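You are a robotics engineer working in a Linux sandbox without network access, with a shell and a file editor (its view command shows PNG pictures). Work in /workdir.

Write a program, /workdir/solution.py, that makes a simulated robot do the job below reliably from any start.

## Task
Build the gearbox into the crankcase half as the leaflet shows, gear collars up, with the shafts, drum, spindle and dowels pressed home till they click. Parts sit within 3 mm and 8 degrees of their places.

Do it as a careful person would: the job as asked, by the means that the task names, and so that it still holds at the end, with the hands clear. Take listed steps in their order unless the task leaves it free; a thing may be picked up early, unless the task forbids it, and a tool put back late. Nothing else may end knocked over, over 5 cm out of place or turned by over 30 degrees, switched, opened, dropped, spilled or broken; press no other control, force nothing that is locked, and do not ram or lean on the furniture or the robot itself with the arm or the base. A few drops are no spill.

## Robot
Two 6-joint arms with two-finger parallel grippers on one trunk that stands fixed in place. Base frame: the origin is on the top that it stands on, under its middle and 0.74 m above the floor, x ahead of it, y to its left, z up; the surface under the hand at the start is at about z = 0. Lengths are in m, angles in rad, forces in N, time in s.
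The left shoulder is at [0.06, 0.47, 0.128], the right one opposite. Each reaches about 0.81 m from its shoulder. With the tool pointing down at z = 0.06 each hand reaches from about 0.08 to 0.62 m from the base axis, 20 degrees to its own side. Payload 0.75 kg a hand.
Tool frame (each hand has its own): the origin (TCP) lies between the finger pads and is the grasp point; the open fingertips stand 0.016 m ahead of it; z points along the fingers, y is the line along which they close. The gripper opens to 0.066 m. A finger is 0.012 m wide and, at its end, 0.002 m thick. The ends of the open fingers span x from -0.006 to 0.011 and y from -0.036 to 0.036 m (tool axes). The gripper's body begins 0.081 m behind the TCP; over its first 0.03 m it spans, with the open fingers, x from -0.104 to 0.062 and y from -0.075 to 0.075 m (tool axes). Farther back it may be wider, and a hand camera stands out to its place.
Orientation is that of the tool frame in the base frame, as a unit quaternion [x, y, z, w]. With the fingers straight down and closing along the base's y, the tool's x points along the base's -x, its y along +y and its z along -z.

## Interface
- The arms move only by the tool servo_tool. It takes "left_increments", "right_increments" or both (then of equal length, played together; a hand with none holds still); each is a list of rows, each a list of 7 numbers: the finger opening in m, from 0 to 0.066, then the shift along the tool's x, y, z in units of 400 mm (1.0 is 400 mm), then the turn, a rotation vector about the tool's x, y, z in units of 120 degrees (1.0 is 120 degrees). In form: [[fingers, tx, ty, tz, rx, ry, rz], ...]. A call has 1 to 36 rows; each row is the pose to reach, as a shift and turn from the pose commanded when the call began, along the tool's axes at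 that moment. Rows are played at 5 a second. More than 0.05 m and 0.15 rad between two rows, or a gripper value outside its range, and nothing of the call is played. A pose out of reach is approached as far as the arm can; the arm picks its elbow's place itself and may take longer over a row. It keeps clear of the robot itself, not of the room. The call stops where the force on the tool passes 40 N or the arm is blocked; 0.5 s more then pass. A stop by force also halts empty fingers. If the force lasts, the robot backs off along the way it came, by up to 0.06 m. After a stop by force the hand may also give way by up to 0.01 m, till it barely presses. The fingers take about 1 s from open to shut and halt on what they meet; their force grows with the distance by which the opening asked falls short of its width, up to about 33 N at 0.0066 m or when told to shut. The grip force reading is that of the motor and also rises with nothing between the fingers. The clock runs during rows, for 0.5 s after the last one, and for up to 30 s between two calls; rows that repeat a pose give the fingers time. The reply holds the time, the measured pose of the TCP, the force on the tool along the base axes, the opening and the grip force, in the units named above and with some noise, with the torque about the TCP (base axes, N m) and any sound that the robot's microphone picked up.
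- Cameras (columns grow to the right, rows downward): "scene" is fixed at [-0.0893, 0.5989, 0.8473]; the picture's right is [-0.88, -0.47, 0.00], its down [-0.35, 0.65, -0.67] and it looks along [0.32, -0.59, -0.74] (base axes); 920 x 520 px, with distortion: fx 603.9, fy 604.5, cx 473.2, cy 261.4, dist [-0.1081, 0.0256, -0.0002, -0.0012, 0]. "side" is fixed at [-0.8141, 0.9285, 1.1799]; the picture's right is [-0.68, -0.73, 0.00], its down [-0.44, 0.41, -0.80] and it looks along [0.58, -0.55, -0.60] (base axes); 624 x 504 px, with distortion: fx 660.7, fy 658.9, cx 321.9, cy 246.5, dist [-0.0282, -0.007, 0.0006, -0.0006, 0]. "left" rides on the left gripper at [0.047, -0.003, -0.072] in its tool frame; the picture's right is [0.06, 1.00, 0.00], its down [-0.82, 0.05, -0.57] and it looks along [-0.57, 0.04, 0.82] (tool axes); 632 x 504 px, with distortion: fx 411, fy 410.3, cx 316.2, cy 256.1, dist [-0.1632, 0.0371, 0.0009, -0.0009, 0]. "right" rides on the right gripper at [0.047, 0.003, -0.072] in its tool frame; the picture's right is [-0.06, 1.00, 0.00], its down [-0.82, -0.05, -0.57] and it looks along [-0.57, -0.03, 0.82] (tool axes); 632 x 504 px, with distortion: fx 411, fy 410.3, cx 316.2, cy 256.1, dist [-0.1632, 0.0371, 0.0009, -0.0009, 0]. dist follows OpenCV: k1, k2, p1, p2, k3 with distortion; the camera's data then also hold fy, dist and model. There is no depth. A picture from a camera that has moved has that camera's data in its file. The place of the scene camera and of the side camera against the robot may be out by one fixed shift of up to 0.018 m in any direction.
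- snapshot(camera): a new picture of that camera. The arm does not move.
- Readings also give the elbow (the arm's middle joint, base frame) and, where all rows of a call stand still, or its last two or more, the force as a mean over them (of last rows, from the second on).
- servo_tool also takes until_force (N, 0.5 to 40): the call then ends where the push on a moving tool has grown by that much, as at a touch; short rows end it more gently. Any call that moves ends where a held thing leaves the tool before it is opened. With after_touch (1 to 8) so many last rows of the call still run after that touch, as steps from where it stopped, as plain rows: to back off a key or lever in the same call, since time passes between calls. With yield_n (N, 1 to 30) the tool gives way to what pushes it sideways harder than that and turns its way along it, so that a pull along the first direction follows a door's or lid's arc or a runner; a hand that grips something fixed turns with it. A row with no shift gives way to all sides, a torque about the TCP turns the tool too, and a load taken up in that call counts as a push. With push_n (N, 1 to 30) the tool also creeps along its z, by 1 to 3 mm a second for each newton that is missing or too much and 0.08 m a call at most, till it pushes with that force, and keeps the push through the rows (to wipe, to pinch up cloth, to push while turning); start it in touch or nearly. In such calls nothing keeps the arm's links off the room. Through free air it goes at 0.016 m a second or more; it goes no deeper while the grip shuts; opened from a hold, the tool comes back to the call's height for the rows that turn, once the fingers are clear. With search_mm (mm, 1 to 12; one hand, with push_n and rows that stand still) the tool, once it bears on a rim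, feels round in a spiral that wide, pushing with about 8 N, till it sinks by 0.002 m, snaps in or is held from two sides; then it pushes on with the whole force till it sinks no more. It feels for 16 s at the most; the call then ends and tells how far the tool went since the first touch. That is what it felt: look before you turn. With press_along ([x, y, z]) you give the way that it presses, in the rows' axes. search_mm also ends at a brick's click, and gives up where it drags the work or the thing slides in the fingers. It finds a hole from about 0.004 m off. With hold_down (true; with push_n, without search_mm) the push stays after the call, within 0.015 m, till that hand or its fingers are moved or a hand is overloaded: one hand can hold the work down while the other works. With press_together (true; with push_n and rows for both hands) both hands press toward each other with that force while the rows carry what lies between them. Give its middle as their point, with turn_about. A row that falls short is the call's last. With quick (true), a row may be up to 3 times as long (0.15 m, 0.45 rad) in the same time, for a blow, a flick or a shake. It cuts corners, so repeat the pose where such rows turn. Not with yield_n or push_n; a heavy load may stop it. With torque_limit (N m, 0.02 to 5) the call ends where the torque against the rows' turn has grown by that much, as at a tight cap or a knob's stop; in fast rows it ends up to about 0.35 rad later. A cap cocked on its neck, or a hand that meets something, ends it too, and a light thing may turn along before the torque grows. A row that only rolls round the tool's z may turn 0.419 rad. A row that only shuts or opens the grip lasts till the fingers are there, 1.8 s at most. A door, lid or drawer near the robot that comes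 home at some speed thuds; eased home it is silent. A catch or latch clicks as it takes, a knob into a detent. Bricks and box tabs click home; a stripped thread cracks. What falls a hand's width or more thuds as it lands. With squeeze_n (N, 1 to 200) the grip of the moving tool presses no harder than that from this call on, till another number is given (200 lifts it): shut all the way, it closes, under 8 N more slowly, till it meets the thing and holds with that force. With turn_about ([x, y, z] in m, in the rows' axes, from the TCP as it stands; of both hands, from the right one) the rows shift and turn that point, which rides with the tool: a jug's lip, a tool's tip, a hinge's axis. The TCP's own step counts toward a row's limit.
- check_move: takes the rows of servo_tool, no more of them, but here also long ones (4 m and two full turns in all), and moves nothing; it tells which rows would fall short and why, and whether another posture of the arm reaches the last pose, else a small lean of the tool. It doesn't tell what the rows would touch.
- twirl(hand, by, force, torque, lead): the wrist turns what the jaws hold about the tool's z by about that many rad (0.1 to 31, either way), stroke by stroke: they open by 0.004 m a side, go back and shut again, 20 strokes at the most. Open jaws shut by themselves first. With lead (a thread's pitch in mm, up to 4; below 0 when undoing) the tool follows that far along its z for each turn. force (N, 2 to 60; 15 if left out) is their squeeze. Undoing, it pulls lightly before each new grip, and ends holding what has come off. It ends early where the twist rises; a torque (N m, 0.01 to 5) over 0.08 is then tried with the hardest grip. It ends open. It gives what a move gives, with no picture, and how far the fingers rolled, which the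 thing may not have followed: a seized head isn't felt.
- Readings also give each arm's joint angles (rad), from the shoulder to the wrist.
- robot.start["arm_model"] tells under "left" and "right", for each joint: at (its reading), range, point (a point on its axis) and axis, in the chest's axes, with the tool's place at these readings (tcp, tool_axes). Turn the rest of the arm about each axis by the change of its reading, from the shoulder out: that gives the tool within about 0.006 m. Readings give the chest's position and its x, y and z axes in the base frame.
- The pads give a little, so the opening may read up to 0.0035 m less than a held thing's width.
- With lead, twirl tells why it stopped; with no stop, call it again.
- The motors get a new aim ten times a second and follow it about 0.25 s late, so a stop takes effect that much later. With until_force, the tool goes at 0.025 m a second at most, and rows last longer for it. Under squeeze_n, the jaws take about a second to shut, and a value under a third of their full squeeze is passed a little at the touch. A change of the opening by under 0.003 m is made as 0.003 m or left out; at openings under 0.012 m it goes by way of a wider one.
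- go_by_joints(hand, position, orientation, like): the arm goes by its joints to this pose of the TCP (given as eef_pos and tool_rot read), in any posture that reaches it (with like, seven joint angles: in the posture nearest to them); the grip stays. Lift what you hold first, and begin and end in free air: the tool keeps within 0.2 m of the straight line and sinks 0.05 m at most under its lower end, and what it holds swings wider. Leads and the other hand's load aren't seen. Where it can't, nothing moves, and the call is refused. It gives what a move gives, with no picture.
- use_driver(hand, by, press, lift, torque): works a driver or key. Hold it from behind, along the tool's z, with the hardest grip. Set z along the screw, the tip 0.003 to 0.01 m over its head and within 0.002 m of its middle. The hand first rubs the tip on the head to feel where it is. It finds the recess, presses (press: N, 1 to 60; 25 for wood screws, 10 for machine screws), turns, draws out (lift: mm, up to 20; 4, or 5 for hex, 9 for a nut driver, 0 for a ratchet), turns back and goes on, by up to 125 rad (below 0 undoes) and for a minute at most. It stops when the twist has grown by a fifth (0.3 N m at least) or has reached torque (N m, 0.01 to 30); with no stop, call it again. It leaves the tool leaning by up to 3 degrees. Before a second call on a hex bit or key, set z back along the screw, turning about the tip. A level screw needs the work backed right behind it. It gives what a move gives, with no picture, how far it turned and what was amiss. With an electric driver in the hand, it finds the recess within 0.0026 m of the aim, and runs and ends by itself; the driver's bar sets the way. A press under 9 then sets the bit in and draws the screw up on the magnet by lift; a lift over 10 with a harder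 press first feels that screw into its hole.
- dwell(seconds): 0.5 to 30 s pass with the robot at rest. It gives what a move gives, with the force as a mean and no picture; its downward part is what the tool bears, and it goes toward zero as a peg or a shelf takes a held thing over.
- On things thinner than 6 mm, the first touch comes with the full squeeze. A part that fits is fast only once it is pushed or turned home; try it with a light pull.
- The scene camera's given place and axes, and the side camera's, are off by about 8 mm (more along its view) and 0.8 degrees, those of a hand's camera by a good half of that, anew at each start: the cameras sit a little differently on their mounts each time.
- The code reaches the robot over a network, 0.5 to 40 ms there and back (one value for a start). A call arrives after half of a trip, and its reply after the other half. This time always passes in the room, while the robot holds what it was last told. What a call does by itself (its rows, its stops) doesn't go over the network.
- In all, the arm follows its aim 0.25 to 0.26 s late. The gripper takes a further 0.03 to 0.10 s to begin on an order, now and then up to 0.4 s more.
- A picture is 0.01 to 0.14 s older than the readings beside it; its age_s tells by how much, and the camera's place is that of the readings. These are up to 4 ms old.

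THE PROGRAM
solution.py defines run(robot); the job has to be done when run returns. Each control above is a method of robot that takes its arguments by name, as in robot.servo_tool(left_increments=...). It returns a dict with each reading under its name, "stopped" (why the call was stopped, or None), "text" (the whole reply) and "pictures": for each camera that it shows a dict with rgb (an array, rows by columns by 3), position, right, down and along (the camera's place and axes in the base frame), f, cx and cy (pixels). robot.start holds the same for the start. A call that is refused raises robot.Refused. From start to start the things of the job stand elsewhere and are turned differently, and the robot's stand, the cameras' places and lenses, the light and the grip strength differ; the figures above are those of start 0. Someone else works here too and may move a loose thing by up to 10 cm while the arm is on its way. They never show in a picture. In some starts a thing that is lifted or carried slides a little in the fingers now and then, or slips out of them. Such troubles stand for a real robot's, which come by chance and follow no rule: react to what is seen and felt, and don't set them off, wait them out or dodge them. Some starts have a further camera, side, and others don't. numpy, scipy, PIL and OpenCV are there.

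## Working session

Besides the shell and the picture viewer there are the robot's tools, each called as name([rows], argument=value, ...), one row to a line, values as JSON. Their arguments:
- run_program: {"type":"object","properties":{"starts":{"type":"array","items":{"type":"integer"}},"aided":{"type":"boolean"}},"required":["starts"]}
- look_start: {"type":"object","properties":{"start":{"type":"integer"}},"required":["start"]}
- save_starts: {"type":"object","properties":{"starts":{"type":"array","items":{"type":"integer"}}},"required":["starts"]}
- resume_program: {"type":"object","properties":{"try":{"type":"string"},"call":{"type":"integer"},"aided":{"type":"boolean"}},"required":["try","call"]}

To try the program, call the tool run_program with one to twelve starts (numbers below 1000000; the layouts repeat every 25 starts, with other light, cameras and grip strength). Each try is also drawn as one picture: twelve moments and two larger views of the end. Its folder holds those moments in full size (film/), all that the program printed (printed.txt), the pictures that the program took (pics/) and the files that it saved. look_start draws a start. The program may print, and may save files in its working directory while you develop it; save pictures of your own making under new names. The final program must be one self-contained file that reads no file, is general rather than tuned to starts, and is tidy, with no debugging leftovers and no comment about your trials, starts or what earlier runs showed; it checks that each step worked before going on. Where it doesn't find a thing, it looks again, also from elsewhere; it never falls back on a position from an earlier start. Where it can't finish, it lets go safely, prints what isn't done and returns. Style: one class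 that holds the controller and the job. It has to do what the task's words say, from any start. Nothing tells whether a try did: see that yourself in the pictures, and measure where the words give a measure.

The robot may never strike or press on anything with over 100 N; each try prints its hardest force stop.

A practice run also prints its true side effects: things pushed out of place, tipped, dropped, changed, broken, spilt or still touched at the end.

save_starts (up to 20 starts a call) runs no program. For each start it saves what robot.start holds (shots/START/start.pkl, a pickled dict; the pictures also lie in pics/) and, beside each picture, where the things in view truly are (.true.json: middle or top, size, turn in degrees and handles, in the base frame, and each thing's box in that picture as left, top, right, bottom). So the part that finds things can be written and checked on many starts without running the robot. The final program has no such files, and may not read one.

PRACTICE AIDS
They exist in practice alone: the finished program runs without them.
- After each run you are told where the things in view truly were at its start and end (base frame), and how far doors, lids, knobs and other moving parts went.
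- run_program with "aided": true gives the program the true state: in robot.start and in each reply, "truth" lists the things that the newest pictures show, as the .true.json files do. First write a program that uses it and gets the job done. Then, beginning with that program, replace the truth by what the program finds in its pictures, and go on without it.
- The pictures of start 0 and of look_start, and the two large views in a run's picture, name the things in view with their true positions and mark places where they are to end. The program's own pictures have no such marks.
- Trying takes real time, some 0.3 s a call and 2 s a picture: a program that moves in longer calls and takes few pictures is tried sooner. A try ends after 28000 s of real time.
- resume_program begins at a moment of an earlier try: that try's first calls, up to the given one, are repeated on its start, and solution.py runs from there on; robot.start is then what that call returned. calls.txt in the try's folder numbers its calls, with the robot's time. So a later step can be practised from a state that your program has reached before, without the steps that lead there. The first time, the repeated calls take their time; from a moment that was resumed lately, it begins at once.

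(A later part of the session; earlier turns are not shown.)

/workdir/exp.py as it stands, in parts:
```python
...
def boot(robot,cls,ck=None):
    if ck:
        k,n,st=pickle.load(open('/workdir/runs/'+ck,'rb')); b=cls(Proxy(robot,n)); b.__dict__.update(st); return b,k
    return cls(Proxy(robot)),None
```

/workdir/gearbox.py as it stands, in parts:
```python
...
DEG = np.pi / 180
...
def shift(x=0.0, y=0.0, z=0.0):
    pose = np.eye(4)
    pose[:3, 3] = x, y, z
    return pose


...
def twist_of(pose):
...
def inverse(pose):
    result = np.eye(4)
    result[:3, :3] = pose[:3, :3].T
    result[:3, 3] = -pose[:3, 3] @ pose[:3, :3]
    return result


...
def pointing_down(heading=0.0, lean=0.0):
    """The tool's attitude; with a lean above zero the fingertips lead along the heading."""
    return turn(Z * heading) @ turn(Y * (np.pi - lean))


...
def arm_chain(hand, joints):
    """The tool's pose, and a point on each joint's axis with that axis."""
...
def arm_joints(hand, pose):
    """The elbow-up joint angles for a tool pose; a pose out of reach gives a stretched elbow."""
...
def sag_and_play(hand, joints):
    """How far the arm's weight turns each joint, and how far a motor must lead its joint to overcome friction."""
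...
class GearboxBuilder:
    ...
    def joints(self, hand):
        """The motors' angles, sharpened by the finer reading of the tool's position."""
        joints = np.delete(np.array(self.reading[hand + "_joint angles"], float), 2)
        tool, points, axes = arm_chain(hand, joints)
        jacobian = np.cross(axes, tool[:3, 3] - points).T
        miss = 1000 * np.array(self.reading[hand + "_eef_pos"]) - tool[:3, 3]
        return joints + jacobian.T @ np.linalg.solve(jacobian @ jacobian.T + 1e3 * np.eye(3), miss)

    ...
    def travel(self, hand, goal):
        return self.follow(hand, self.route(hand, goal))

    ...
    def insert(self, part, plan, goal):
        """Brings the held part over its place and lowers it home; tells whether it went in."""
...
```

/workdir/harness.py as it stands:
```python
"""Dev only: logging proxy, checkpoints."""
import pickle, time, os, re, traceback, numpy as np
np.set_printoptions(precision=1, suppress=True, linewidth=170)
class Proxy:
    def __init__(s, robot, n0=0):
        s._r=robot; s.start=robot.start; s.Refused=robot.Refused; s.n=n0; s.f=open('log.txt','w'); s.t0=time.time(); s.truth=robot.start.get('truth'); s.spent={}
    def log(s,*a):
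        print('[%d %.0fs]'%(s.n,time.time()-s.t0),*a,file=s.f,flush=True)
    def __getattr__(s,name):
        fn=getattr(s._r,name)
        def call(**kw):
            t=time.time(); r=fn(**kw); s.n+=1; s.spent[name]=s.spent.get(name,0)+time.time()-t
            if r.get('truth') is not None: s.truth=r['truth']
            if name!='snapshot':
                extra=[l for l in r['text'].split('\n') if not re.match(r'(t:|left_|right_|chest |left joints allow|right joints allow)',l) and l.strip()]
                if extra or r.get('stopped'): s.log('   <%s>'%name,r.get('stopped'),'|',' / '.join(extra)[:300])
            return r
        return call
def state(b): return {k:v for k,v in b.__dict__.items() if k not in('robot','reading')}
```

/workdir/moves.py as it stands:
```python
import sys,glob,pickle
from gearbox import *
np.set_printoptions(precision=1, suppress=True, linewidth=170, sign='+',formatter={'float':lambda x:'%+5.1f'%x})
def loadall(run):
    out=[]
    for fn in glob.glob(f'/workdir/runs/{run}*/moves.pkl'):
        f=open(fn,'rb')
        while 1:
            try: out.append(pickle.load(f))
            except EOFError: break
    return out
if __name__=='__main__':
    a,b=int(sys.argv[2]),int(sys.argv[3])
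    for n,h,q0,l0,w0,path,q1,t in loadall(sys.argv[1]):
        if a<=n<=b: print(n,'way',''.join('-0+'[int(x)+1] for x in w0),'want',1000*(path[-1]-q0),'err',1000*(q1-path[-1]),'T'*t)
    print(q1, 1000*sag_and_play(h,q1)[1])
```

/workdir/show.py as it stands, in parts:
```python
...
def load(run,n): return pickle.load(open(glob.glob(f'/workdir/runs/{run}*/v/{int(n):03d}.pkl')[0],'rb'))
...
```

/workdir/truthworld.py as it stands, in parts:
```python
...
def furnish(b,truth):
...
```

```bash
cd /workdir; cut -c1-200 runs/014_start3/log.txt; python moves.py 014 39 56
```

```text
[35 1s] left [100.4  52.3 112.9  -1.4 105.1  -8. ]
[35 1s] relax True
[46 5s]    close_in 0.2 0.7 0.3 0.5 0.8 1.1 0.5 0.5 0.4 -> [-0.4  0.2 -1.3] rot [-0.1 -0.1 -0. ]
[47 6s]    down5 [ 1.3 -0.  -5.8]
[48 7s]    down8 [  0.7   1.2 -16.5]
[53 11s]    close_in 0.7 0.5 -> [-0.1 -0.1  1.2] rot [-0.5 -0.5  0.1]
[54 11s]    down5 [ 0.2 -0.9 -1.6]
[55 12s]    down8 [ 0.  -0.4 -7.2]
[66 17s]    close_in 0.4 1.5 1.2 0.4 0.4 0.7 0.7 1.3 -> [-1.8  2.5 -1.6] rot [ 0.4  0.2 -0.2]
[67 18s]    down5 [ 0.2  0.4 -4. ]
[68 18s]    down8 [ -0.    1.  -11.8]
[79 23s]    close_in 1.4 0.6 0.7 1.2 1.4 1.0 0.8 0.5 -> [-0.4  0.4 -0.4] rot [-0.  -0.1  0.1]
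[80 23s]    down5 [-0.2 -0.2 -5.2]
[81 24s]    down8 [  0.6  -1.2 -13.9]
[81 24s] relax False
[90 28s]    close_in 1.3 0.7 0.6 0.8 2.0 0.6 -> [ 0.2 -0.2  1.5] rot [ 0.1 -0.3  0.3]
[91 29s]    down5 [ 1.1 -2.3 -0.4]
[92 30s]    down8 [ 1.2 -2.8 -8.5]
[103 34s]    close_in 2.3 0.2 0.0 0.5 0.5 0.6 0.7 0.6 0.4 -> [0.5 0.7 0.5] rot [-0.5 -0.5  0.3]
[104 35s]    down5 [ 0.6 -0.  -3.7]
[105 35s]    down8 [  1.2  -0.8 -10.9]
[113 39s]    close_in 1.4 1.7 0.9 1.0 0.4 -> [ 0.2  0.1 -1.9] rot [-0.6 -0.5  0.1]
[114 40s]    down5 [ 0.3  0.6 -8.3]
[115 41s]    down8 [  0.9  -0.2 -14.3]
[120 43s]    close_in 2.1 2.6 1.7 -> [-0.1  0.1 -0.8] rot [-0.4  0.5 -0.3]
[121 43s]    down5 [ 0.3  0.4 -5.5]
[122 44s]    down8 [ -0.3   1.6 -13.2]
[124 48s] right [ 94.2  52.6 108.1   9.1 127.5 -32.3]
[124 48s] relax True
[132 52s]    close_in 1.1 0.6 0.6 0.9 0.2 1.3 -> [ 0.1  0.1 -0.6] rot [ 0.6 -0.7  0. ]
[133 53s]    down5 [ 0.  -0.  -2.6]
[134 54s]    down8 [ 0.9  0.4 -7.8]
[145 60s]    close_in 2.0 1.4 1.5 1.3 0.8 1.0 1.1 1.0 -> [-0.6 -0.3  0.2] rot [0.3 0.3 0. ]
[146 61s]    down5 [ 1.4  1.7 -0.9]
[147 61s]    down8 [ 1.6  1.7 -5.7]
[152 64s]    close_in 0.6 1.5 0.2 -> [ 0.1 -0.3  0.3] rot [-0.4 -0.2 -0. ]
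[153 65s]    down5 [ 1.2  1.2 -1. ]
[154 65s]    down8 [ 0.9  0.7 -6.3]
[165 70s]    close_in 1.2 2.0 1.0 1.0 0.9 2.2 1.2 1.5 1.0 -> [-0.7  1.2  0.1] rot [0.7 0.4 0.2]
[166 71s]    down5 [-1.3  1.1 -3.6]
[167 71s]    down8 [-0.2  2.5 -5.8]
[167 71s] relax False
[173 74s]    close_in 1.5 1.0 0.6 0.8 -> [-0.1  0.  -1.5] rot [0.3 0.1 0.1]
[174 75s]    down5 [ 1.   0.4 -3.9]
[175 75s]    down8 [ 1.1  0.6 -6.5]
[178 76s]    close_in 2.6 -> [-0.3 -0.1  0.4] rot [-0.3 -0.1  0. ]
[179 77s]    down5 [-0.6 -0.3 -3.4]
[180 78s]    down8 [-0.3  0.9 -9.9]
[186 80s]    close_in 1.1 1.8 1.5 -> [ 0.2 -0.2 -1.6] rot [ 0.4  0.6 -0.1]
[187 81s]    down5 [ 0.4 -0.1 -5.8]
[188 82s]    down8 [ 0.6  0.1 -7.2]
[197 85s]    close_in 3.4 1.2 0.9 0.9 0.8 0.6 0.3 -> [-0.2  0.2 -1.6] rot [-0.6 -0.3 -0.1]
[198 86s]    down5 [-0.1  0.6 -4.3]
[199 86s]    down8 [ -0.7  -0.1 -11.6]
39 way +++--- want [ +0.0  +4.1  +6.8  +3.4 -10.0  -2.5] err [ +0.5  -1.6  +3.9  -3.3  -4.8  +2.5] 
40 way +++--- want [ +0.0  +0.0  +3.3  +2.0  -3.9  -1.6] err [ +0.3  +0.5  -3.4  -1.9  +6.6  +1.6] 
41 way +++--- want [ +0.0  +0.0  +2.1  -0.0  -5.1  +2.4] err [ -0.1  -0.8  +3.4  +2.0  -8.2  -2.4] 
42 way +++--- want [ +0.0  +0.0  +0.0  -0.5  +4.1  -1.3] err [ -0.4  +0.5  +1.1  +7.4  -1.0  -5.7] 
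43 way +++-+- want [ +0.0  +0.0  +0.0  -6.1  +0.0  +4.6] err [ +0.9  -0.1  +0.3  -0.6  +0.3  +0.4] 
44 way +++-++ want [ +0.0  +0.0  +0.0  -2.5  -1.2  +2.2] err [ -0.1  -0.0  +0.2  +2.4  +1.4  -2.2] 
45 way +++-++ want [ +0.0  +0.0  +0.0  -2.2  -1.7  +1.9] err [ -0.2  -0.1  +0.1  +2.1  +1.7  -1.9] 
46 way +++-++ want [ +0.0  +0.0  +0.0  -1.4  -1.8  +1.3] err [ +0.0  +0.0  +0.0  +1.4  +1.8  -1.3] 
47 way +++-++ want [ +0.0  +3.3 +11.4  +0.3 -14.7  -0.5] err [ -0.6  +0.5  -1.2  -5.4  -4.0  +2.5] 
48 way +++--+ want [ +0.0  +5.7 +17.5  +0.4 -23.2  -0.6] err [ -0.3  +0.3  +7.2  -0.5  -2.6  +0.6] 
49 way +++--+ want [ +0.4 -19.3 -97.9  +4.3 +119.2  +0.4] err [ +0.8  +6.9  -3.4  -0.9 +10.8  +4.6] 
50 way +--+++ want [ -0.8  -1.8 +35.0  +1.5 -47.5  -5.8] err [ +0.3  -1.6  -9.1  +0.3  -1.6  +3.8] 
51 way +-++-- want [ -2.1  +3.6  +9.0  +0.6  -0.4  -6.0] err [ +2.0  -3.8  +1.7  -2.6  -0.9  +4.0] 
52 way +-++-- want [ +0.0  +0.0 +26.2  -3.2 -32.1  +0.0] err [ -0.3  -0.1  +4.1  +0.1  -3.3  -1.0] 
53 way +-+--- want [ +0.0  +0.0  +7.8  +0.0 -11.8  +3.5] err [ -0.4  -0.3  -3.1  +2.9  +3.5  -3.5] 
54 way +-+--- want [ +0.0  +3.2 +11.5  +0.3 -14.7  -0.5] err [ +0.3  -3.3  +0.3  -0.2  -4.4  +0.5] 
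55 way +-+--- want [ +0.0  +5.6 +17.8  +0.4 -23.3  -0.7] err [ -0.0  -3.6  -2.1  -0.5  +6.0  +0.7] 
56 way +++--- want [ +0.2  -4.8 -95.8  +1.2 +119.8  +0.4] err [ +0.2  +2.1 +13.3  +0.9  -6.9  -2.4] 
[ +0.9  +0.5  +1.2  +0.1  +1.2  -0.3] [ +4.5 +11.3  +3.0  +2.0  +1.5  +3.0]
```

```bash
cd /workdir; cat > solution.py <<'E'
import sys; sys.path.insert(0,'/workdir')
from exp import *
def run(robot):
    b,k=boot(robot,Exp,'013_start3/ck00.pkl')
    furnish(b,[]); h='left'
    T=shift(374,-20,150)@pointing_down(-60*DEG,25*DEG); b.travel(h,T)
    c=b.joints(h); c=c-sag_and_play(h,c)[0]+b.lead[h]; out=[]
    def go(d,rows=2):
        nonlocal c
        t=twist_of(inverse(arm_chain(h,c)[0])@arm_chain(h,c+d)[0]); c=c+d
        b.reading=b.robot.servo_tool(left_increments=[[.066,*(t[:3]/400).tolist(),*(t[3:]/(120*DEG)).tolist()]]*rows)
        out.append((c.copy(),b.joints(h),np.delete(b.reading[h+'_joint angles'],2),b.reading[h+'_eef_pos'],b.reading[h+'_tool_rot']))
    for j,st in ((4,1.5),(3,2),(2,2),(1,4),(0,2)):
        for sg in [1]*10+[-1]*14+[1]*10: go(np.eye(6)[j]*sg*st*1e-3)
    pickle.dump(out,open('ramp.pkl','wb'))
E
```

```text
(no output)
```

resume_program(try="013_start3", call=34)

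```text
start 3: the program ran to its end; ended at 228 s after 171 calls; force stops 0; side effects: none; picture: runs/015_start3/film.png
truly, at the start (base frame, m): largest countershaft gear middle [0.168, -0.218, 0.008], turned 89.0 degrees; large countershaft gear middle [0.612, -0.259, 0.008], turned -4.0 degrees; small countershaft gear middle [0.199, -0.353, 0.008], turned 31.0 degrees; smallest countershaft gear middle [0.359, -0.424, 0.007], turned 67.0 degrees; small mainshaft gear middle [0.602, 0.341, 0.008], turned -12.0 degrees; medium mainshaft gear middle [0.251, 0.0, 0.008], turned 156.0 degrees; large mainshaft gear middle [0.145, 0.223, 0.007], turned -76.0 degrees; kick pinion middle [0.514, 0.103, 0.005], turned 34.0 degrees; shift fork middle [0.234, 0.3, 0.008], turned -140.0 degrees; shift fork middle [0.137, 0.023, 0.008], turned 93.0 degrees; thrust washer middle [0.423, -0.24, 0.025], turned -101.0 degrees; thrust washer middle [0.413, -0.295, 0.025], turned -101.0 degrees; oil strainer middle [0.366, -0.294, 0.033], turned -101.0 degrees; mainshaft middle [0.497, 0.346, 0.051], turned -91.0 degrees; countershaft middle [0.497, 0.296, 0.051], turned -91.0 degrees; shift drum middle [0.377, 0.238, 0.015], turned -48.0 degrees
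truly, at the end (base frame, m): largest countershaft gear middle [0.168, -0.218, 0.008], turned 89.0 degrees; large countershaft gear middle [0.612, -0.259, 0.008], turned -4.0 degrees; small countershaft gear middle [0.199, -0.353, 0.008], turned 31.0 degrees; smallest countershaft gear middle [0.359, -0.424, 0.007], turned 67.0 degrees; small mainshaft gear middle [0.602, 0.341, 0.008], turned -12.0 degrees; medium mainshaft gear middle [0.251, 0.0, 0.008], turned 156.0 degrees; large mainshaft gear middle [0.145, 0.223, 0.007], turned -76.0 degrees; kick pinion middle [0.514, 0.103, 0.005], turned 34.0 degrees; shift fork middle [0.234, 0.3, 0.008], turned -140.0 degrees; shift fork middle [0.137, 0.023, 0.008], turned 93.0 degrees; thrust washer middle [0.423, -0.24, 0.025], turned -101.0 degrees; thrust washer middle [0.413, -0.295, 0.025], turned -101.0 degrees; oil strainer middle [0.366, -0.294, 0.033], turned -101.0 degrees; mainshaft middle [0.497, 0.346, 0.051], turned -91.0 degrees; countershaft middle [0.497, 0.296, 0.051], turned -91.0 degrees; shift drum middle [0.377, 0.238, 0.015], turned -48.0 degrees
```

```bash
cd /workdir; cat plot.py; python - <<'E'
import pickle,numpy as np,cv2
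o=pickle.load(open('runs/015_start3/ramp.pkl','rb'))
c=np.array([x[0] for x in o])*1e3; q=np.array([x[1] for x in o])*1e3; r=np.array([x[2] for x in o])*1e3
print(o[0][2:],o[1][2:])
im=np.full((6*150,1400,3),255,np.uint8)
for j in range(6):
    sc=2.0 if j==1 else 3.5
    off=np.mean(c[:,j]-q[:,j])
    for y in range(-20,21,5): cv2.line(im,(0,int(75+150*j-y*sc)),(1400,int(75+150*j-y*sc)),(230,230,230))
    for a,col in ((c[:,j]-off,(0,0,255)),(r[:,j],(0,200,0)),(q[:,j],(0,0,0))):
        p=np.c_[np.arange(len(a))*8+20,75+150*j-(a-q[:,j].mean())*sc].astype(np.int32); cv2.polylines(im,[p],False,col,1,cv2.LINE_AA)
    cv2.putText(im,'j%d'%j,(2,20+150*j),0,.5,(0,0,0))
cv2.imwrite('tmp/m.png',im)
E
```

```text
import cv2, numpy as np
def plot(series,w=620,h=330,title=''):
    im=np.full((h,w,3),255,np.uint8); X=np.concatenate([s[0] for s in series]); Y=np.concatenate([s[1] for s in series])
    x0,x1,y0,y1=X.min(),X.max()+1e-9,Y.min(),Y.max()+1e-9
    cols=[(200,0,0),(0,0,220),(0,150,0),(0,150,200),(160,0,160),(0,0,0)]
    f=lambda x,y:(int(45+(x-x0)/(x1-x0)*(w-55)),int(h-20-(y-y0)/(y1-y0)*(h-40)))
    for v in np.linspace(y0,y1,6): cv2.line(im,f(x0,v),f(x1,v),(220,220,220)); cv2.putText(im,'%.3g'%v,(0,f(x0,v)[1]),0,.38,(0,0,0))
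    for v in np.linspace(x0,x1,6): cv2.putText(im,'%.4g'%v,(f(v,y0)[0]-20,h-4),0,.38,(0,0,0))
    for s,c in zip(series,cols):
        P=[f(x,y) for x,y in zip(s[0],s[1])]
        for p in P: cv2.circle(im,p,2,c,-1)
        if len(s)<3: cv2.polylines(im,[np.array(P)],False,c,1)
    cv2.putText(im,title,(50,14),0,.5,(0,0,0)); return im
(array([ 1.002,  0.527,  1.152, -0.01 ,  1.025, -0.079]), [0.3765, -0.0227, 0.1441], [0.503, 0.836, -0.093, 0.197]) (array([ 1.004,  0.527,  1.152, -0.012,  1.033, -0.079]), [0.3751, -0.0217, 0.1433], [0.505, 0.837, -0.09, 0.193])
```

View /workdir/tmp/m.png

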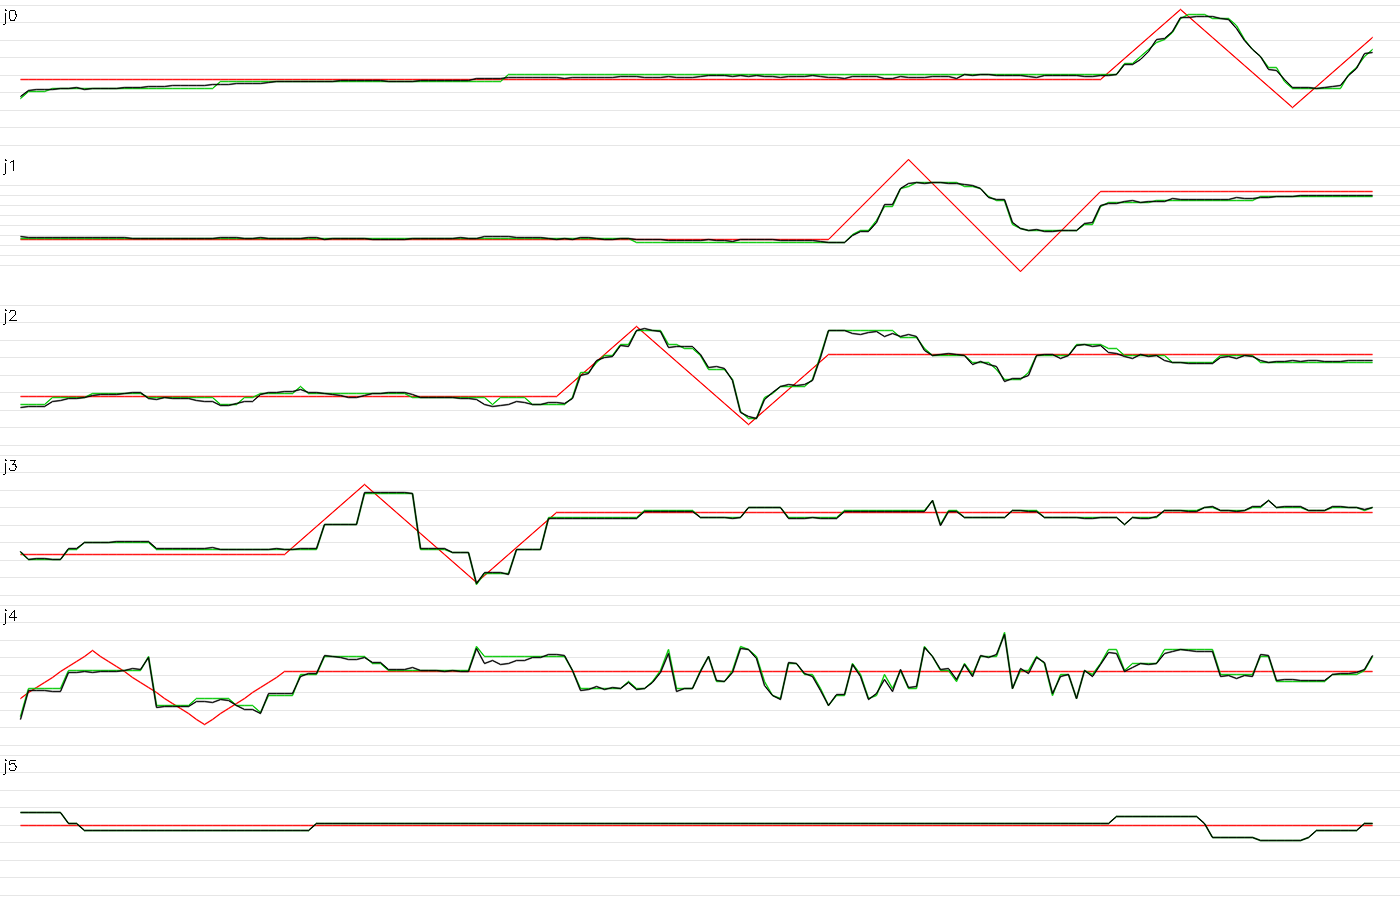

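```bash
cd /workdir; python - <<'E'
import pickle,numpy as np,cv2
from gearbox import *
np.set_printoptions(linewidth=220,suppress=True,precision=0)
o=pickle.load(open('runs/015_start3/ramp.pkl','rb'))
c=np.array([x[0] for x in o]); q=np.array([x[1] for x in o])
d=(q-c)*1e3; d-=np.median(d,0)
for k,n in enumerate((4,3,2,1,0)):
    print('ramp',n)
    for j in range(5):
        if j in (n,2,3,4): print(' j%d'%j,' '.join('%3.0f'%x for x in d[34*k:34*k+34,j]))
P=np.array([arm_chain('left',a)[0][:3,3]-arm_chain('left',b)[0][:3,3] for a,b in zip(q,c)]); P-=np.median(P,0)
for k in (0,1,2):
    print('pos',k)
    for j in range(3): print('   ',' '.join('%3.0f'%(10*x) for x in P[34*k:34*k+34,j]))
E
```

```text
ramp 4
 j2  -3  -2  -2  -2  -1  -1  -0  -0   0   1   1   1   1   1   2   1  -0  -0  -0  -0  -0  -0  -1  -1  -1  -2  -2  -2  -1  -1   1   2   2   2
 j3   0  -2  -2  -2  -2  -2   1   1   3   3   3   3   3   3   3   3   3   1   1   1   1   1   1   2   2   1   1   1   1   1   1   1   1   1
 j4  -6   1  -1  -2  -4  -6  -2  -3  -5  -6  -5  -3  -1   0   2   4   8  -4  -2  -1   1   2   5   6   5   4   2  -1  -3  -5  -7  -3  -5  -6
ramp 3
 j2   2   2   2   2   1   1   1   0   0   1   1   1   1   1   1   1   0   0   0   0   0  -0  -0  -1  -2  -3  -2  -2  -1  -1  -2  -2  -1  -1
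 j3  -1  -3  -5  -7  -2  -4  -6  -8 -10  -3  -1   1   3   5   7   9  -5  -3  -1   1   2   4   6  -1   0  -2  -4  -6  -1  -3  -5  -7  -0  -2
 j4  -6  -1  -0  -0   5   4   4   3   4   4   3   3   1   1   1   1   0   0   0   0   0   0   0   7   2   3   2   2   3   3   4   4   5   5
ramp 2
 j2  -4  -4   0  -1   1  -0  -2  -1  -3  -1   2   3   5   2   5   7   9   8   7   9  10   9   2   3   0   4   4   3   2  -0  -2  -3   2   7
 j3  -2  -2  -2  -2  -2  -2  -2  -2  -2  -2  -0  -0  -0   0  -0   0   0  -2  -2  -2  -2  -2  -2   1   1   1   1   1  -2  -2  -2  -2  -2  -2
 j4   5   0  -5  -5  -4  -5  -5  -5  -3  -5  -5  -3  -0   5  -6  -5  -5   0   4  -3  -3  -0   7   6   4  -4  -7  -8   2   2  -1  -1  -5 -10
ramp 1
 j1  -6 -10 -10 -12 -16 -16 -11 -15 -11 -12  -8  -4   0   4   8  12  15  19  21  21  24  28  20  21  16  13   8   4   0  -4  -8  -8 -12  -7
 j2   7   7   7   6   7   7   6   6   5   6   6   2   0   0   1   0   0  -3  -2  -2  -3  -7  -7  -6  -6   0   0   0  -1   0   3   3   3   3
 j3  -2  -0   0   0   0   0  -0  -0   0  -0   0  -0   3  -4   0  -0  -2  -2  -2  -2  -2  -2   0   0   0  -0  -2  -2  -2  -2  -2  -2  -2  -2
 j4  -7  -7   2  -1  -8  -6  -2  -6   1  -4  -4   7   4   1   1  -2   2  -1   5   4   5  11  -5   1  -0   4   3  -6  -1  -1  -8   0  -1   2
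ramp 0
 j0  -1  -3  -2  -4  -5  -4  -3  -5  -5  -3  -1   1   4   6   7   9   8   7   6   6   4   6   6   5   3   1  -1  -3  -4  -6  -5  -5  -3  -5
 j2   1   1  -0  -1   0  -0  -0  -1  -2  -2  -2  -2  -2  -2  -0  -0  -1   0  -0  -1  -2  -2  -1  -1  -2  -1  -1  -2  -2  -1  -1  -1  -1  -1
 j3  -2  -2  -4  -2  -2  -2  -1   0   0   0   0   0   1   1   0   0   0   0   1   1   3   1   1   1   1   0   0   0   1   1   1   1   1   1
 j4   6   5  -0   1   2   2   2   5   6   6   6   6   6   6  -1  -1  -2  -1  -1   5   4  -2  -2  -2  -3  -2  -2  -3  -1  -1  -0  -0   1   5
pos 0
     33  20  21  21  21  22  12  13  13  14  11  10   7   5   2   1  -3  12  10   8   6   4   2   1   2   4   6   7   9  10  10   3   3   5
     -3   5   2  -0  -1  -3   1  -2  -4  -5  -3  -1   2   4   8  10  13  -5  -2  -0   2   4   8   9   6   3   0  -4  -7  -9 -10  -3  -7  -8
     10   4   5   6   3   3  -2  -0  -1   0  -2  -4  -6  -7  -8  -9  -8   3   0  -1  -1  -3  -4  -4  -2   0   2   3   4   6  -0  -4  -2  -1
pos 1
      8   5   8  10  -2   2   5   9  11   1  -2  -5  -5  -8 -11 -13   9   6   2  -1  -2  -5  -8  -6  -2   1   4   6  -3  -0   2   5  -6  -3
     -6   4   5   7  10  11  12  11  13   8   5   4  -0  -2  -4  -6   3   2  -0  -3  -3  -6  -7   7  -3  -2  -1   1  -0   1   3   4   1   3
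     -2  -9  -9  -8  -8  -7  -6  -4  -4  -7  -6  -6  -5  -5  -4  -4  -2  -2  -2  -2  -2  -2  -1  -5  -0  -0  -0  -0  -1   0   0   0   1   2
pos 2
      0   5   5   6   3   5   6   4   4   3  -1  -4  -9 -12  -4  -7  -9 -12 -16 -11 -12 -12 -11 -16 -10  -6  -4  -1  -6  -3   2   2   1  -0
     -2  -9 -10 -11  -7 -10 -13 -11 -13 -12  -7  -1   5   9  -4   1   4  12  15   8  10  12   8   8  -2  -6 -11 -12   4  -0  -8 -11  -8  -3
     10  18  -1   5   2   8  15   9  15  10   1  -7 -14  -9  -8 -16 -23 -28 -25 -27 -32 -27  -9 -13  -2  -9  -5  -1  -4   4  13  17   8  -9
```

```bash
cd /workdir; cat > solution.py <<'E'
import sys; sys.path.insert(0,'/workdir')
from exp import *
def run(robot):
    b,k=boot(robot,Exp,'013_start3/ck00.pkl')
    furnish(b,[]); h='left'
    T=shift(374,-20,150)@pointing_down(-60*DEG,25*DEG); b.travel(h,T)
    c=b.joints(h); c=c-sag_and_play(h,c)[0]+b.lead[h]; out=[]
    def go(tag,path):
        nonlocal c
        ts=[twist_of(inverse(arm_chain(h,c)[0])@arm_chain(h,p)[0]) for p in path]; c=path[-1]
        b.reading=b.robot.servo_tool(left_increments=[[.066,*(t[:3]/400).tolist(),*(t[3:]/(120*DEG)).tolist()] for t in ts])
        out.append((tag,c.copy(),b.joints(h)))
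    c0=c.copy()
    for j in (4,3):
        e=np.eye(6)[j]*1e-3
        for k in range(18): go('jump%d'%j,[c0+e*60,c0+e*60,c0+e*1.5*k,c0+e*1.5*k,c0+e*1.5*k])
    go('back',[c0]*3); P=arm_chain(h,c0)[0]
    for name,d in (('radial',np.array([.5,-.866,0])*.4),('down',-Z*.6)):
        for k in range(30):
            P=shift(*d)@P; go(name,[arm_joints(h,P)]*2)
    for k in range(8): go('still',[c]*2)
    pickle.dump(out,open('ramp.pkl','wb'))
E
```

```text
(no output)
```

resume_program(try="013_start3", call=34)

```text
start 3: the program ran to its end; ended at 189 s after 106 calls; force stops 0; side effects: none; picture: runs/016_start3/film.png
truly, at the start (base frame, m): largest countershaft gear middle [0.168, -0.218, 0.008], turned 89.0 degrees; large countershaft gear middle [0.612, -0.259, 0.008], turned -4.0 degrees; small countershaft gear middle [0.199, -0.353, 0.008], turned 31.0 degrees; smallest countershaft gear middle [0.359, -0.424, 0.007], turned 67.0 degrees; small mainshaft gear middle [0.602, 0.341, 0.008], turned -12.0 degrees; medium mainshaft gear middle [0.251, 0.0, 0.008], turned 156.0 degrees; large mainshaft gear middle [0.145, 0.223, 0.007], turned -76.0 degrees; kick pinion middle [0.514, 0.103, 0.005], turned 34.0 degrees; shift fork middle [0.234, 0.3, 0.008], turned -140.0 degrees; shift fork middle [0.137, 0.023, 0.008], turned 93.0 degrees; thrust washer middle [0.423, -0.24, 0.025], turned -101.0 degrees; thrust washer middle [0.413, -0.295, 0.025], turned -101.0 degrees; oil strainer middle [0.366, -0.294, 0.033], turned -101.0 degrees; mainshaft middle [0.497, 0.346, 0.051], turned -91.0 degrees; countershaft middle [0.497, 0.296, 0.051], turned -91.0 degrees; shift drum middle [0.377, 0.238, 0.015], turned -48.0 degrees
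truly, at the end (base frame, m): largest countershaft gear middle [0.168, -0.218, 0.008], turned 89.0 degrees; large countershaft gear middle [0.612, -0.259, 0.008], turned -4.0 degrees; small countershaft gear middle [0.199, -0.353, 0.008], turned 31.0 degrees; smallest countershaft gear middle [0.359, -0.424, 0.007], turned 67.0 degrees; small mainshaft gear middle [0.602, 0.341, 0.008], turned -12.0 degrees; medium mainshaft gear middle [0.251, 0.0, 0.008], turned 156.0 degrees; large mainshaft gear middle [0.145, 0.223, 0.007], turned -76.0 degrees; kick pinion middle [0.514, 0.103, 0.005], turned 34.0 degrees; shift fork middle [0.234, 0.3, 0.008], turned -140.0 degrees; shift fork middle [0.137, 0.023, 0.008], turned 93.0 degrees; thrust washer middle [0.423, -0.24, 0.025], turned -101.0 degrees; thrust washer middle [0.413, -0.295, 0.025], turned -101.0 degrees; oil strainer middle [0.366, -0.294, 0.033], turned -101.0 degrees; mainshaft middle [0.497, 0.346, 0.051], turned -91.0 degrees; countershaft middle [0.497, 0.296, 0.051], turned -91.0 degrees; shift drum middle [0.377, 0.238, 0.015], turned -48.0 degrees
```

```bash
cd /workdir; cat > tmp/r2.py <<'E'
import pickle,sys,numpy as np
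o=pickle.load(open(sys.argv[1]+'/ramp.pkl','rb'))
for tag in dict.fromkeys(x[0] for x in o):
    d=np.array([x[2]-x[1] for x in o if x[0]==tag])*1e3
    if len(d)<3: continue
    print(tag,'cmd/call',np.round(np.diff([x[1] for x in o if x[0]==tag],axis=0).mean(0)*1e3,1))
    for j in range(6):
        if np.ptp(d[:,j])>1.5 or tag=='still': print(' j%d'%j,' '.join('%3.0f'%x for x in d[:,j]))
E
python tmp/r2.py runs/016_start3
```

```text
jump4 cmd/call [0.  0.  0.  0.  1.5 0. ]
 j0  -4  -4  -2  -2  -2  -1  -2  -1  -1  -1  -1  -1  -1  -0  -0  -0  -0  -0
 j2  10  10  10  13  12  13  14  15  12  12  13  13  13  13  13  12  12  11
 j3   1   2   2  -0  -2   2   2   0  -2   0   3  -0   2  -0   2   2  -0   2
 j4  10   4  15   8   8  12   1  11   9  11   4  13  14   5  13  16   8   9
 j5   2   0   0  -2   0  -4  -4  -4  -4  -4  -2  -2  -2  -2  -2  -2  -2  -2
jump3 cmd/call [0.  0.  0.  1.5 0.  0. ]
 j0  -0   0   0   1  -0   0   0   0   0   1   1   0   1   1   0   1   1   1
 j2  11  12  12  16  16  17  17  15  14  13  13  14  14  13  13  12  13  15
 j3   9   8   9   6  -1   7   5   4   9   4   2  11   4   5  -0   6   2  -1
 j4  12   7   9   7   1   3   7   5   9   4   6   4   9   4   8   8   7   2
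 j5  -2  -4  -4  -5  -2  -5  -4  -4  -2  -5  -2  -4  -2  -4   0  -2  -7  -2
radial cmd/call [ 0.   1.7 -2.8 -0.   1.1  0. ]
 j1   6   5   3   2   1  -1  -2  -1   1  -1   2   1   2   4   2   3   2   0   2   4   2   4   3   1  -0   2   1   1   4   5
 j2  18  21  23  23  19  21  23  21  19  22  18  18  15  15  18  15  16  19  17  15  16  13  16  18  21  14  17  17  11  12
 j4   2   3   2   4   6   4   4   5   6   4   5   6   7   7   6   8   8   6   5   5   6   7   6   5   4   7   6   6   9   8
down cmd/call [ 0.   0.2  1.6 -0.  -1.9  0. ]
 j1   5   5   5   5   5   4   5   5   5   5   5   5   5   5   4   5   5   4   5   5   5   4   5   4   3   4   4   3   2   2
 j2  10   8   6   5   3   3   1  -1   1  -0  -2   1   2   5   4   2  -0   5  10   8   7   6   4   8   7   8  12  10  15  14
 j4  10   9  11   9   8   9  10  12  11  13  13  10  10   7   9  12  12   8   7   8  10   9  11   7   9   9   7   9   6   8
 j5  -3  -3  -1  -1  -1  -1  -1  -1  -1  -1  -1  -1  -1  -1  -1  -1  -1  -1  -1  -1  -1  -1  -1  -1  -1  -1   1   1   1   1
still cmd/call [0. 0. 0. 0. 0. 0.]
 j0   2   2   2   2   2   2   2   2
 j1   2   3   3   3   4   4   4   4
 j2  14  13  13  13  13  13  13  13
 j3   2   2   2   2   2   2   2   2
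 j4   8   9   8   8   8   8   8   8
 j5   1   1   1   1   1   1   1   1
```

```bash
cd /workdir; python - <<'E'
s=open('solution.py').read()
a=s.index("    c0=c.copy()"); b=s.index("    pickle.dump")
s=s[:a]+'''    for j,st in ((5,2),(4,2),(3,-2)):
        e=np.eye(6)[j]*1e-3*st
        go('pre',[c+e*15]*2)
        for k in range(44): go('ramp%d'%j,[c+e])
'''+s[b:]
open('solution.py','w').write(s)
E
```

```text
(no output)
```

resume_program(try="013_start3", call=34)

```text
start 3: the program ran to its end; ended at 169 s after 136 calls; force stops 0; side effects: none; picture: runs/017_start3/film.png
truly, at the start (base frame, m): largest countershaft gear middle [0.168, -0.218, 0.008], turned 89.0 degrees; large countershaft gear middle [0.612, -0.259, 0.008], turned -4.0 degrees; small countershaft gear middle [0.199, -0.353, 0.008], turned 31.0 degrees; smallest countershaft gear middle [0.359, -0.424, 0.007], turned 67.0 degrees; small mainshaft gear middle [0.602, 0.341, 0.008], turned -12.0 degrees; medium mainshaft gear middle [0.251, 0.0, 0.008], turned 156.0 degrees; large mainshaft gear middle [0.145, 0.223, 0.007], turned -76.0 degrees; kick pinion middle [0.514, 0.103, 0.005], turned 34.0 degrees; shift fork middle [0.234, 0.3, 0.008], turned -140.0 degrees; shift fork middle [0.137, 0.023, 0.008], turned 93.0 degrees; thrust washer middle [0.423, -0.24, 0.025], turned -101.0 degrees; thrust washer middle [0.413, -0.295, 0.025], turned -101.0 degrees; oil strainer middle [0.366, -0.294, 0.033], turned -101.0 degrees; mainshaft middle [0.497, 0.346, 0.051], turned -91.0 degrees; countershaft middle [0.497, 0.296, 0.051], turned -91.0 degrees; shift drum middle [0.377, 0.238, 0.015], turned -48.0 degrees
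truly, at the end (base frame, m): largest countershaft gear middle [0.168, -0.218, 0.008], turned 89.0 degrees; large countershaft gear middle [0.612, -0.259, 0.008], turned -4.0 degrees; small countershaft gear middle [0.199, -0.353, 0.008], turned 31.0 degrees; smallest countershaft gear middle [0.359, -0.424, 0.007], turned 67.0 degrees; small mainshaft gear middle [0.602, 0.341, 0.008], turned -12.0 degrees; medium mainshaft gear middle [0.251, 0.0, 0.008], turned 156.0 degrees; large mainshaft gear middle [0.145, 0.223, 0.007], turned -76.0 degrees; kick pinion middle [0.514, 0.103, 0.005], turned 34.0 degrees; shift fork middle [0.234, 0.3, 0.008], turned -140.0 degrees; shift fork middle [0.137, 0.023, 0.008], turned 93.0 degrees; thrust washer middle [0.423, -0.24, 0.025], turned -101.0 degrees; thrust washer middle [0.413, -0.295, 0.025], turned -101.0 degrees; oil strainer middle [0.366, -0.294, 0.033], turned -101.0 degrees; mainshaft middle [0.497, 0.346, 0.051], turned -91.0 degrees; countershaft middle [0.497, 0.296, 0.051], turned -91.0 degrees; shift drum middle [0.377, 0.238, 0.015], turned -48.0 degrees
```

```bash
cd /workdir; python - <<'E'
import pickle,sys,numpy as np
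from gearbox import *
o=pickle.load(open('runs/017_start3/ramp.pkl','rb'))
for tag in ('ramp5','ramp4','ramp3'):
    q=np.array([x[2] for x in o if x[0]==tag]); d=np.diff(q,axis=0)*1e3
    print(tag)
    for j in range(6):
        if np.ptp(d[:,j])>1.5: print(' j%d'%j,' '.join('%3.0f'%x if abs(x)>.7 else '  .' for x in d[:,j]))
    R=[arm_chain('left',a)[0] for a in q]; w=np.array([twist_of(b@inverse(a))[3:] for a,b in zip(R,R[1:])])*1e3
    for j in range(3): print(' w%s'%'xyz'[j],' '.join('%3.0f'%x if abs(x)>.7 else '  .' for x in w[:,j]))
E
```

```text
ramp5
 j0   .   .   .   .   .   .   .   .   .   1   .   .   .   .   .   1   .   .   .   .   .   .   .   .   .   .   .   .   .   .   .   .   .   .   .   .   .   .   .   .   .   .   .
 j1   .   .   .   .   .   .   .  -1   .   .   .   .   .   .   .   .   .   .   .   .   .   .   .   .   .   .   .   .   .   .   .   .   .   .   .   .   .   .   .   .   .   .   .
 j2   .   .   .   .   .   .   .   1   .   .   .   .   .   .   .   1  -1   .   .   .   1   .   .   .   .   .   .   .   .   .   .   .   .   .   .   .   .  -1   .   .   .   .   .
 j3   .   .   .   .  -2   .   .  -1   .   .   .   .   .   .   .   1   .   2   .   .   .  -2   .   .   .   .   .   .   .   .   .   .   .   .   .  -1   .   .   .   .   .   .   .
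 j4   .   .   1  -6   .   .   .   7   .   .   .  -3   .   .   .   .   2   .   .   .  -9   2   3   .   .   .   1  -5   7   .   .  -6   .   .   .   5   1   2   .  -5   .   .   .
 j5   .   .   .  10   .   .   .  12   .   4   .   .   .   .   .   7   .   .   .   .   7   9   .   .   .   .   .   8   .   .   .   9   .   .   .   9   .   .   .   8   2   .   .
 wx   .   .   1  -7   1   .   .   3   .   .   .  -4   .   .   .  -2   1  -1   .   .  -8   1   3   .   .   .   1  -6   6   .   .  -7   .   .   .   3   1   .   .  -7   .   .   .
 wy   .   .   1   .  -1   .   .   7   .   2   .  -2   .   .   .   4   1   1   .   .  -1   3   1   .   .   .   .   .   4   .   .   .   .   .   .   5   1   .   .   .   1   .   .
 wz   .   .   .   9  -1   .   .  11   .   2   .   .   .   .   .   6   .   1   .   .   6   8   .   .   .   .   .   7   .   .   .   8   .   .   .   8   .   .   .   7   2   .   .
ramp4
 j2   .   .   .   .   1   .   .   .   .   .   .   3   .   .   .   .   .   1   .   .   .   .   .   .   3   .   .   .   .   1   .   .   .   .   .   .   .   .   .   .   .   .   .
 j3   .   .   1   .   .   .   .   .   .   .   .   2   .   .   .   .   .   .   .   2  -2   .   .   .   .   2  -2   .   .   .   .   .   .   2   .   .   .   .   .   .   .   .   .
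 j4   .   4   2   .   4   .   .   4   .   3   .   2   .   6   .   .   6  -1   .   4   .   .   5   .   .  10   .   .  -1  11   .  -1   .   6   .   2   .  -2   5   .   .   4   .
 wx   .   3   .   .   4   .   .   3   .   2   .   3   .   5   .   .   5   .   .   3   .   .   4   .   3   7   1   .  -1   9   .  -1   .   4   .   1   .  -2   4   .   .   4   .
 wy   .   2   1   .   2   .   .   2   .   2   .   4   .   3   .   .   3   .   .   4  -2   .   3   .   2   7  -2   .  -1   6   .   .   .   5   .   1   .  -1   3   .   .   2   .
 wz   .   .   .   .   .   .   .   .   .   .   .   .   .   .   .   .   .   .   .   .   .   .   .   .   .   .   .   .   .   .   .   .   .   .   .   .   .   .   .   .   .   .   .
ramp3
 j2   .   2   .   1  -1   .   .  -2   .   1   .  -1  -1   .   1   .   .   .   .   .   .   .   .   1   1  -1   .   .   .  -1   .  -1   .   .   .   .  -1   .   1   .   .   .   .
 j3  -2   .   .   .  -9   .   .  -5   .   .   .  -7  -2   .  -6   .   .   .  -7   .   .   .   .  -5  -7   .   .   .   .   . -12   .   .   .   .   . -13   .   .   .   .  -7   .
 j4  -4  -2   .   .  11   .   .  -2  -3  -3   .   8   1   .  -8   .   .   .   6   .   .   .   . -11   2   3   .   .   1   1   1   2   .   2   .   .   .   .  -1   .   .   3   .
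 wx  -2   .   .   .  14   .   .   .  -3  -2   .   9   2   .  -3   .   .   .   9   .   .   .   .  -5   6   2   .   .   1   .   7   .   .   1   .   .   7   .   .   .  -1   6   .
 wy  -3   .   .   .  -2   .   .  -6  -2  -1   .  -2  -1   .  -8   .   .   .  -3   .   .   .   .  -9  -4   1   .   .   .   . -10   .   .   .   .   . -11   .   .   .   .  -4   .
 wz   .   .   .   .  -1   .   .   .   .   .   .   .   .   .  -1   .   .   .   .   .   .   .   .  -2  -1   .   .   .   .   .  -1   .   .   .   .   .  -2   .   .   .   .   .   .
```

```bash
cd /workdir; cat > tmp/quant.py <<'E'
import sys; sys.path.insert(0,'/workdir')
import pickle,numpy as np
from gearbox import *
from scipy.spatial.transform import Rotation as Ro
o=[x for x in pickle.load(open('runs/017_start3/ramp.pkl','rb')) if x[0]!='pre']
c=np.array([x[1] for x in o]); q=np.array([x[2] for x in o]); tags=np.array([x[0] for x in o])
ch=[arm_chain('left',a) for a in c]; R=Ro.from_matrix([x[0][:3,:3] for x in ch]); A=np.array([x[2] for x in ch])
Rq=Ro.from_matrix([arm_chain('left',a)[0][:3,:3] for a in q]); meas=((Rq*R.inv()).as_rotvec()*A[:,4]).sum(1)
def dem(x):
    x=x.copy()
    for t in set(tags): x[...,tags==t]-=x[...,tags==t].mean(-1,keepdims=True)
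    return x
meas=dem(meas); print('std',meas.std()*1e3)
rng=np.random.default_rng(0); N=6000
off=rng.uniform(-.015,.015,(N,3))
RR=Ro.from_rotvec(np.repeat(off,len(c),0))*Ro.from_quat(np.tile(R.as_quat(),(N,1))); ax=np.tile(A[:,4],(N,1))
def test(name,Q):
    e=dem(((Q*RR.inv()).as_rotvec()*ax).sum(1).reshape(N,-1)); r=(e@meas)/np.linalg.norm(e,axis=1)/np.linalg.norm(meas); k=r.argmax()
    print(name,'corr %.2f'%r[k],'std %.1f'%(e[k].std()*1e3),np.round(off[k]*1e3),flush=True)
rd=lambda x,s: np.round(x/s)*s
qq=RR.as_quat()
for s in (.004,.005,.01,1/128): test('quat %g'%s,Ro.from_quat(rd(qq,s)))
rv=RR.as_rotvec()
for s in (.01,.02,1/64,np.pi/256): test('rotvec %g'%s,Ro.from_rotvec(rd(rv,s)))
for seq in ('xyz','XYZ'):
    eu=RR.as_euler(seq)
    for s in (.01,DEG/2,DEG): test(seq+' %g'%s,Ro.from_euler(seq,rd(eu,s)))
E
timeout 550 python tmp/quant.py
```

```text
std 2.8571143046790044
quat 0.004 corr 0.33 std 2.4 [-7. 11. -1.]
quat 0.005 corr 0.21 std 2.9 [-15. -11.   9.]
quat 0.01 corr 0.23 std 4.5 [12.  0.  2.]
quat 0.0078125 corr 0.36 std 4.3 [-7. -3.  3.]
rotvec 0.01 corr 0.26 std 2.9 [  8.  -7. -10.]
rotvec 0.02 corr 0.29 std 5.3 [-0. -2. -3.]
rotvec 0.015625 corr 0.31 std 4.0 [  7.   9. -13.]
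rotvec 0.0122718 corr 0.29 std 3.2 [-14.  -3.  10.]
xyz 0.01 corr 0.18 std 1.7 [-11.   3.  -3.]
xyz 0.00872665 corr 0.23 std 1.5 [-14.  14.  12.]
xyz 0.0174533 corr 0.22 std 5.4 [  9. -11. -14.]
XYZ 0.01 corr 0.25 std 2.3 [ -6.  -1. -14.]
XYZ 0.00872665 corr 0.21 std 2.1 [  0. -14.   7.]
XYZ 0.0174533 corr 0.21 std 4.1 [ -1. -15.  -9.]
```

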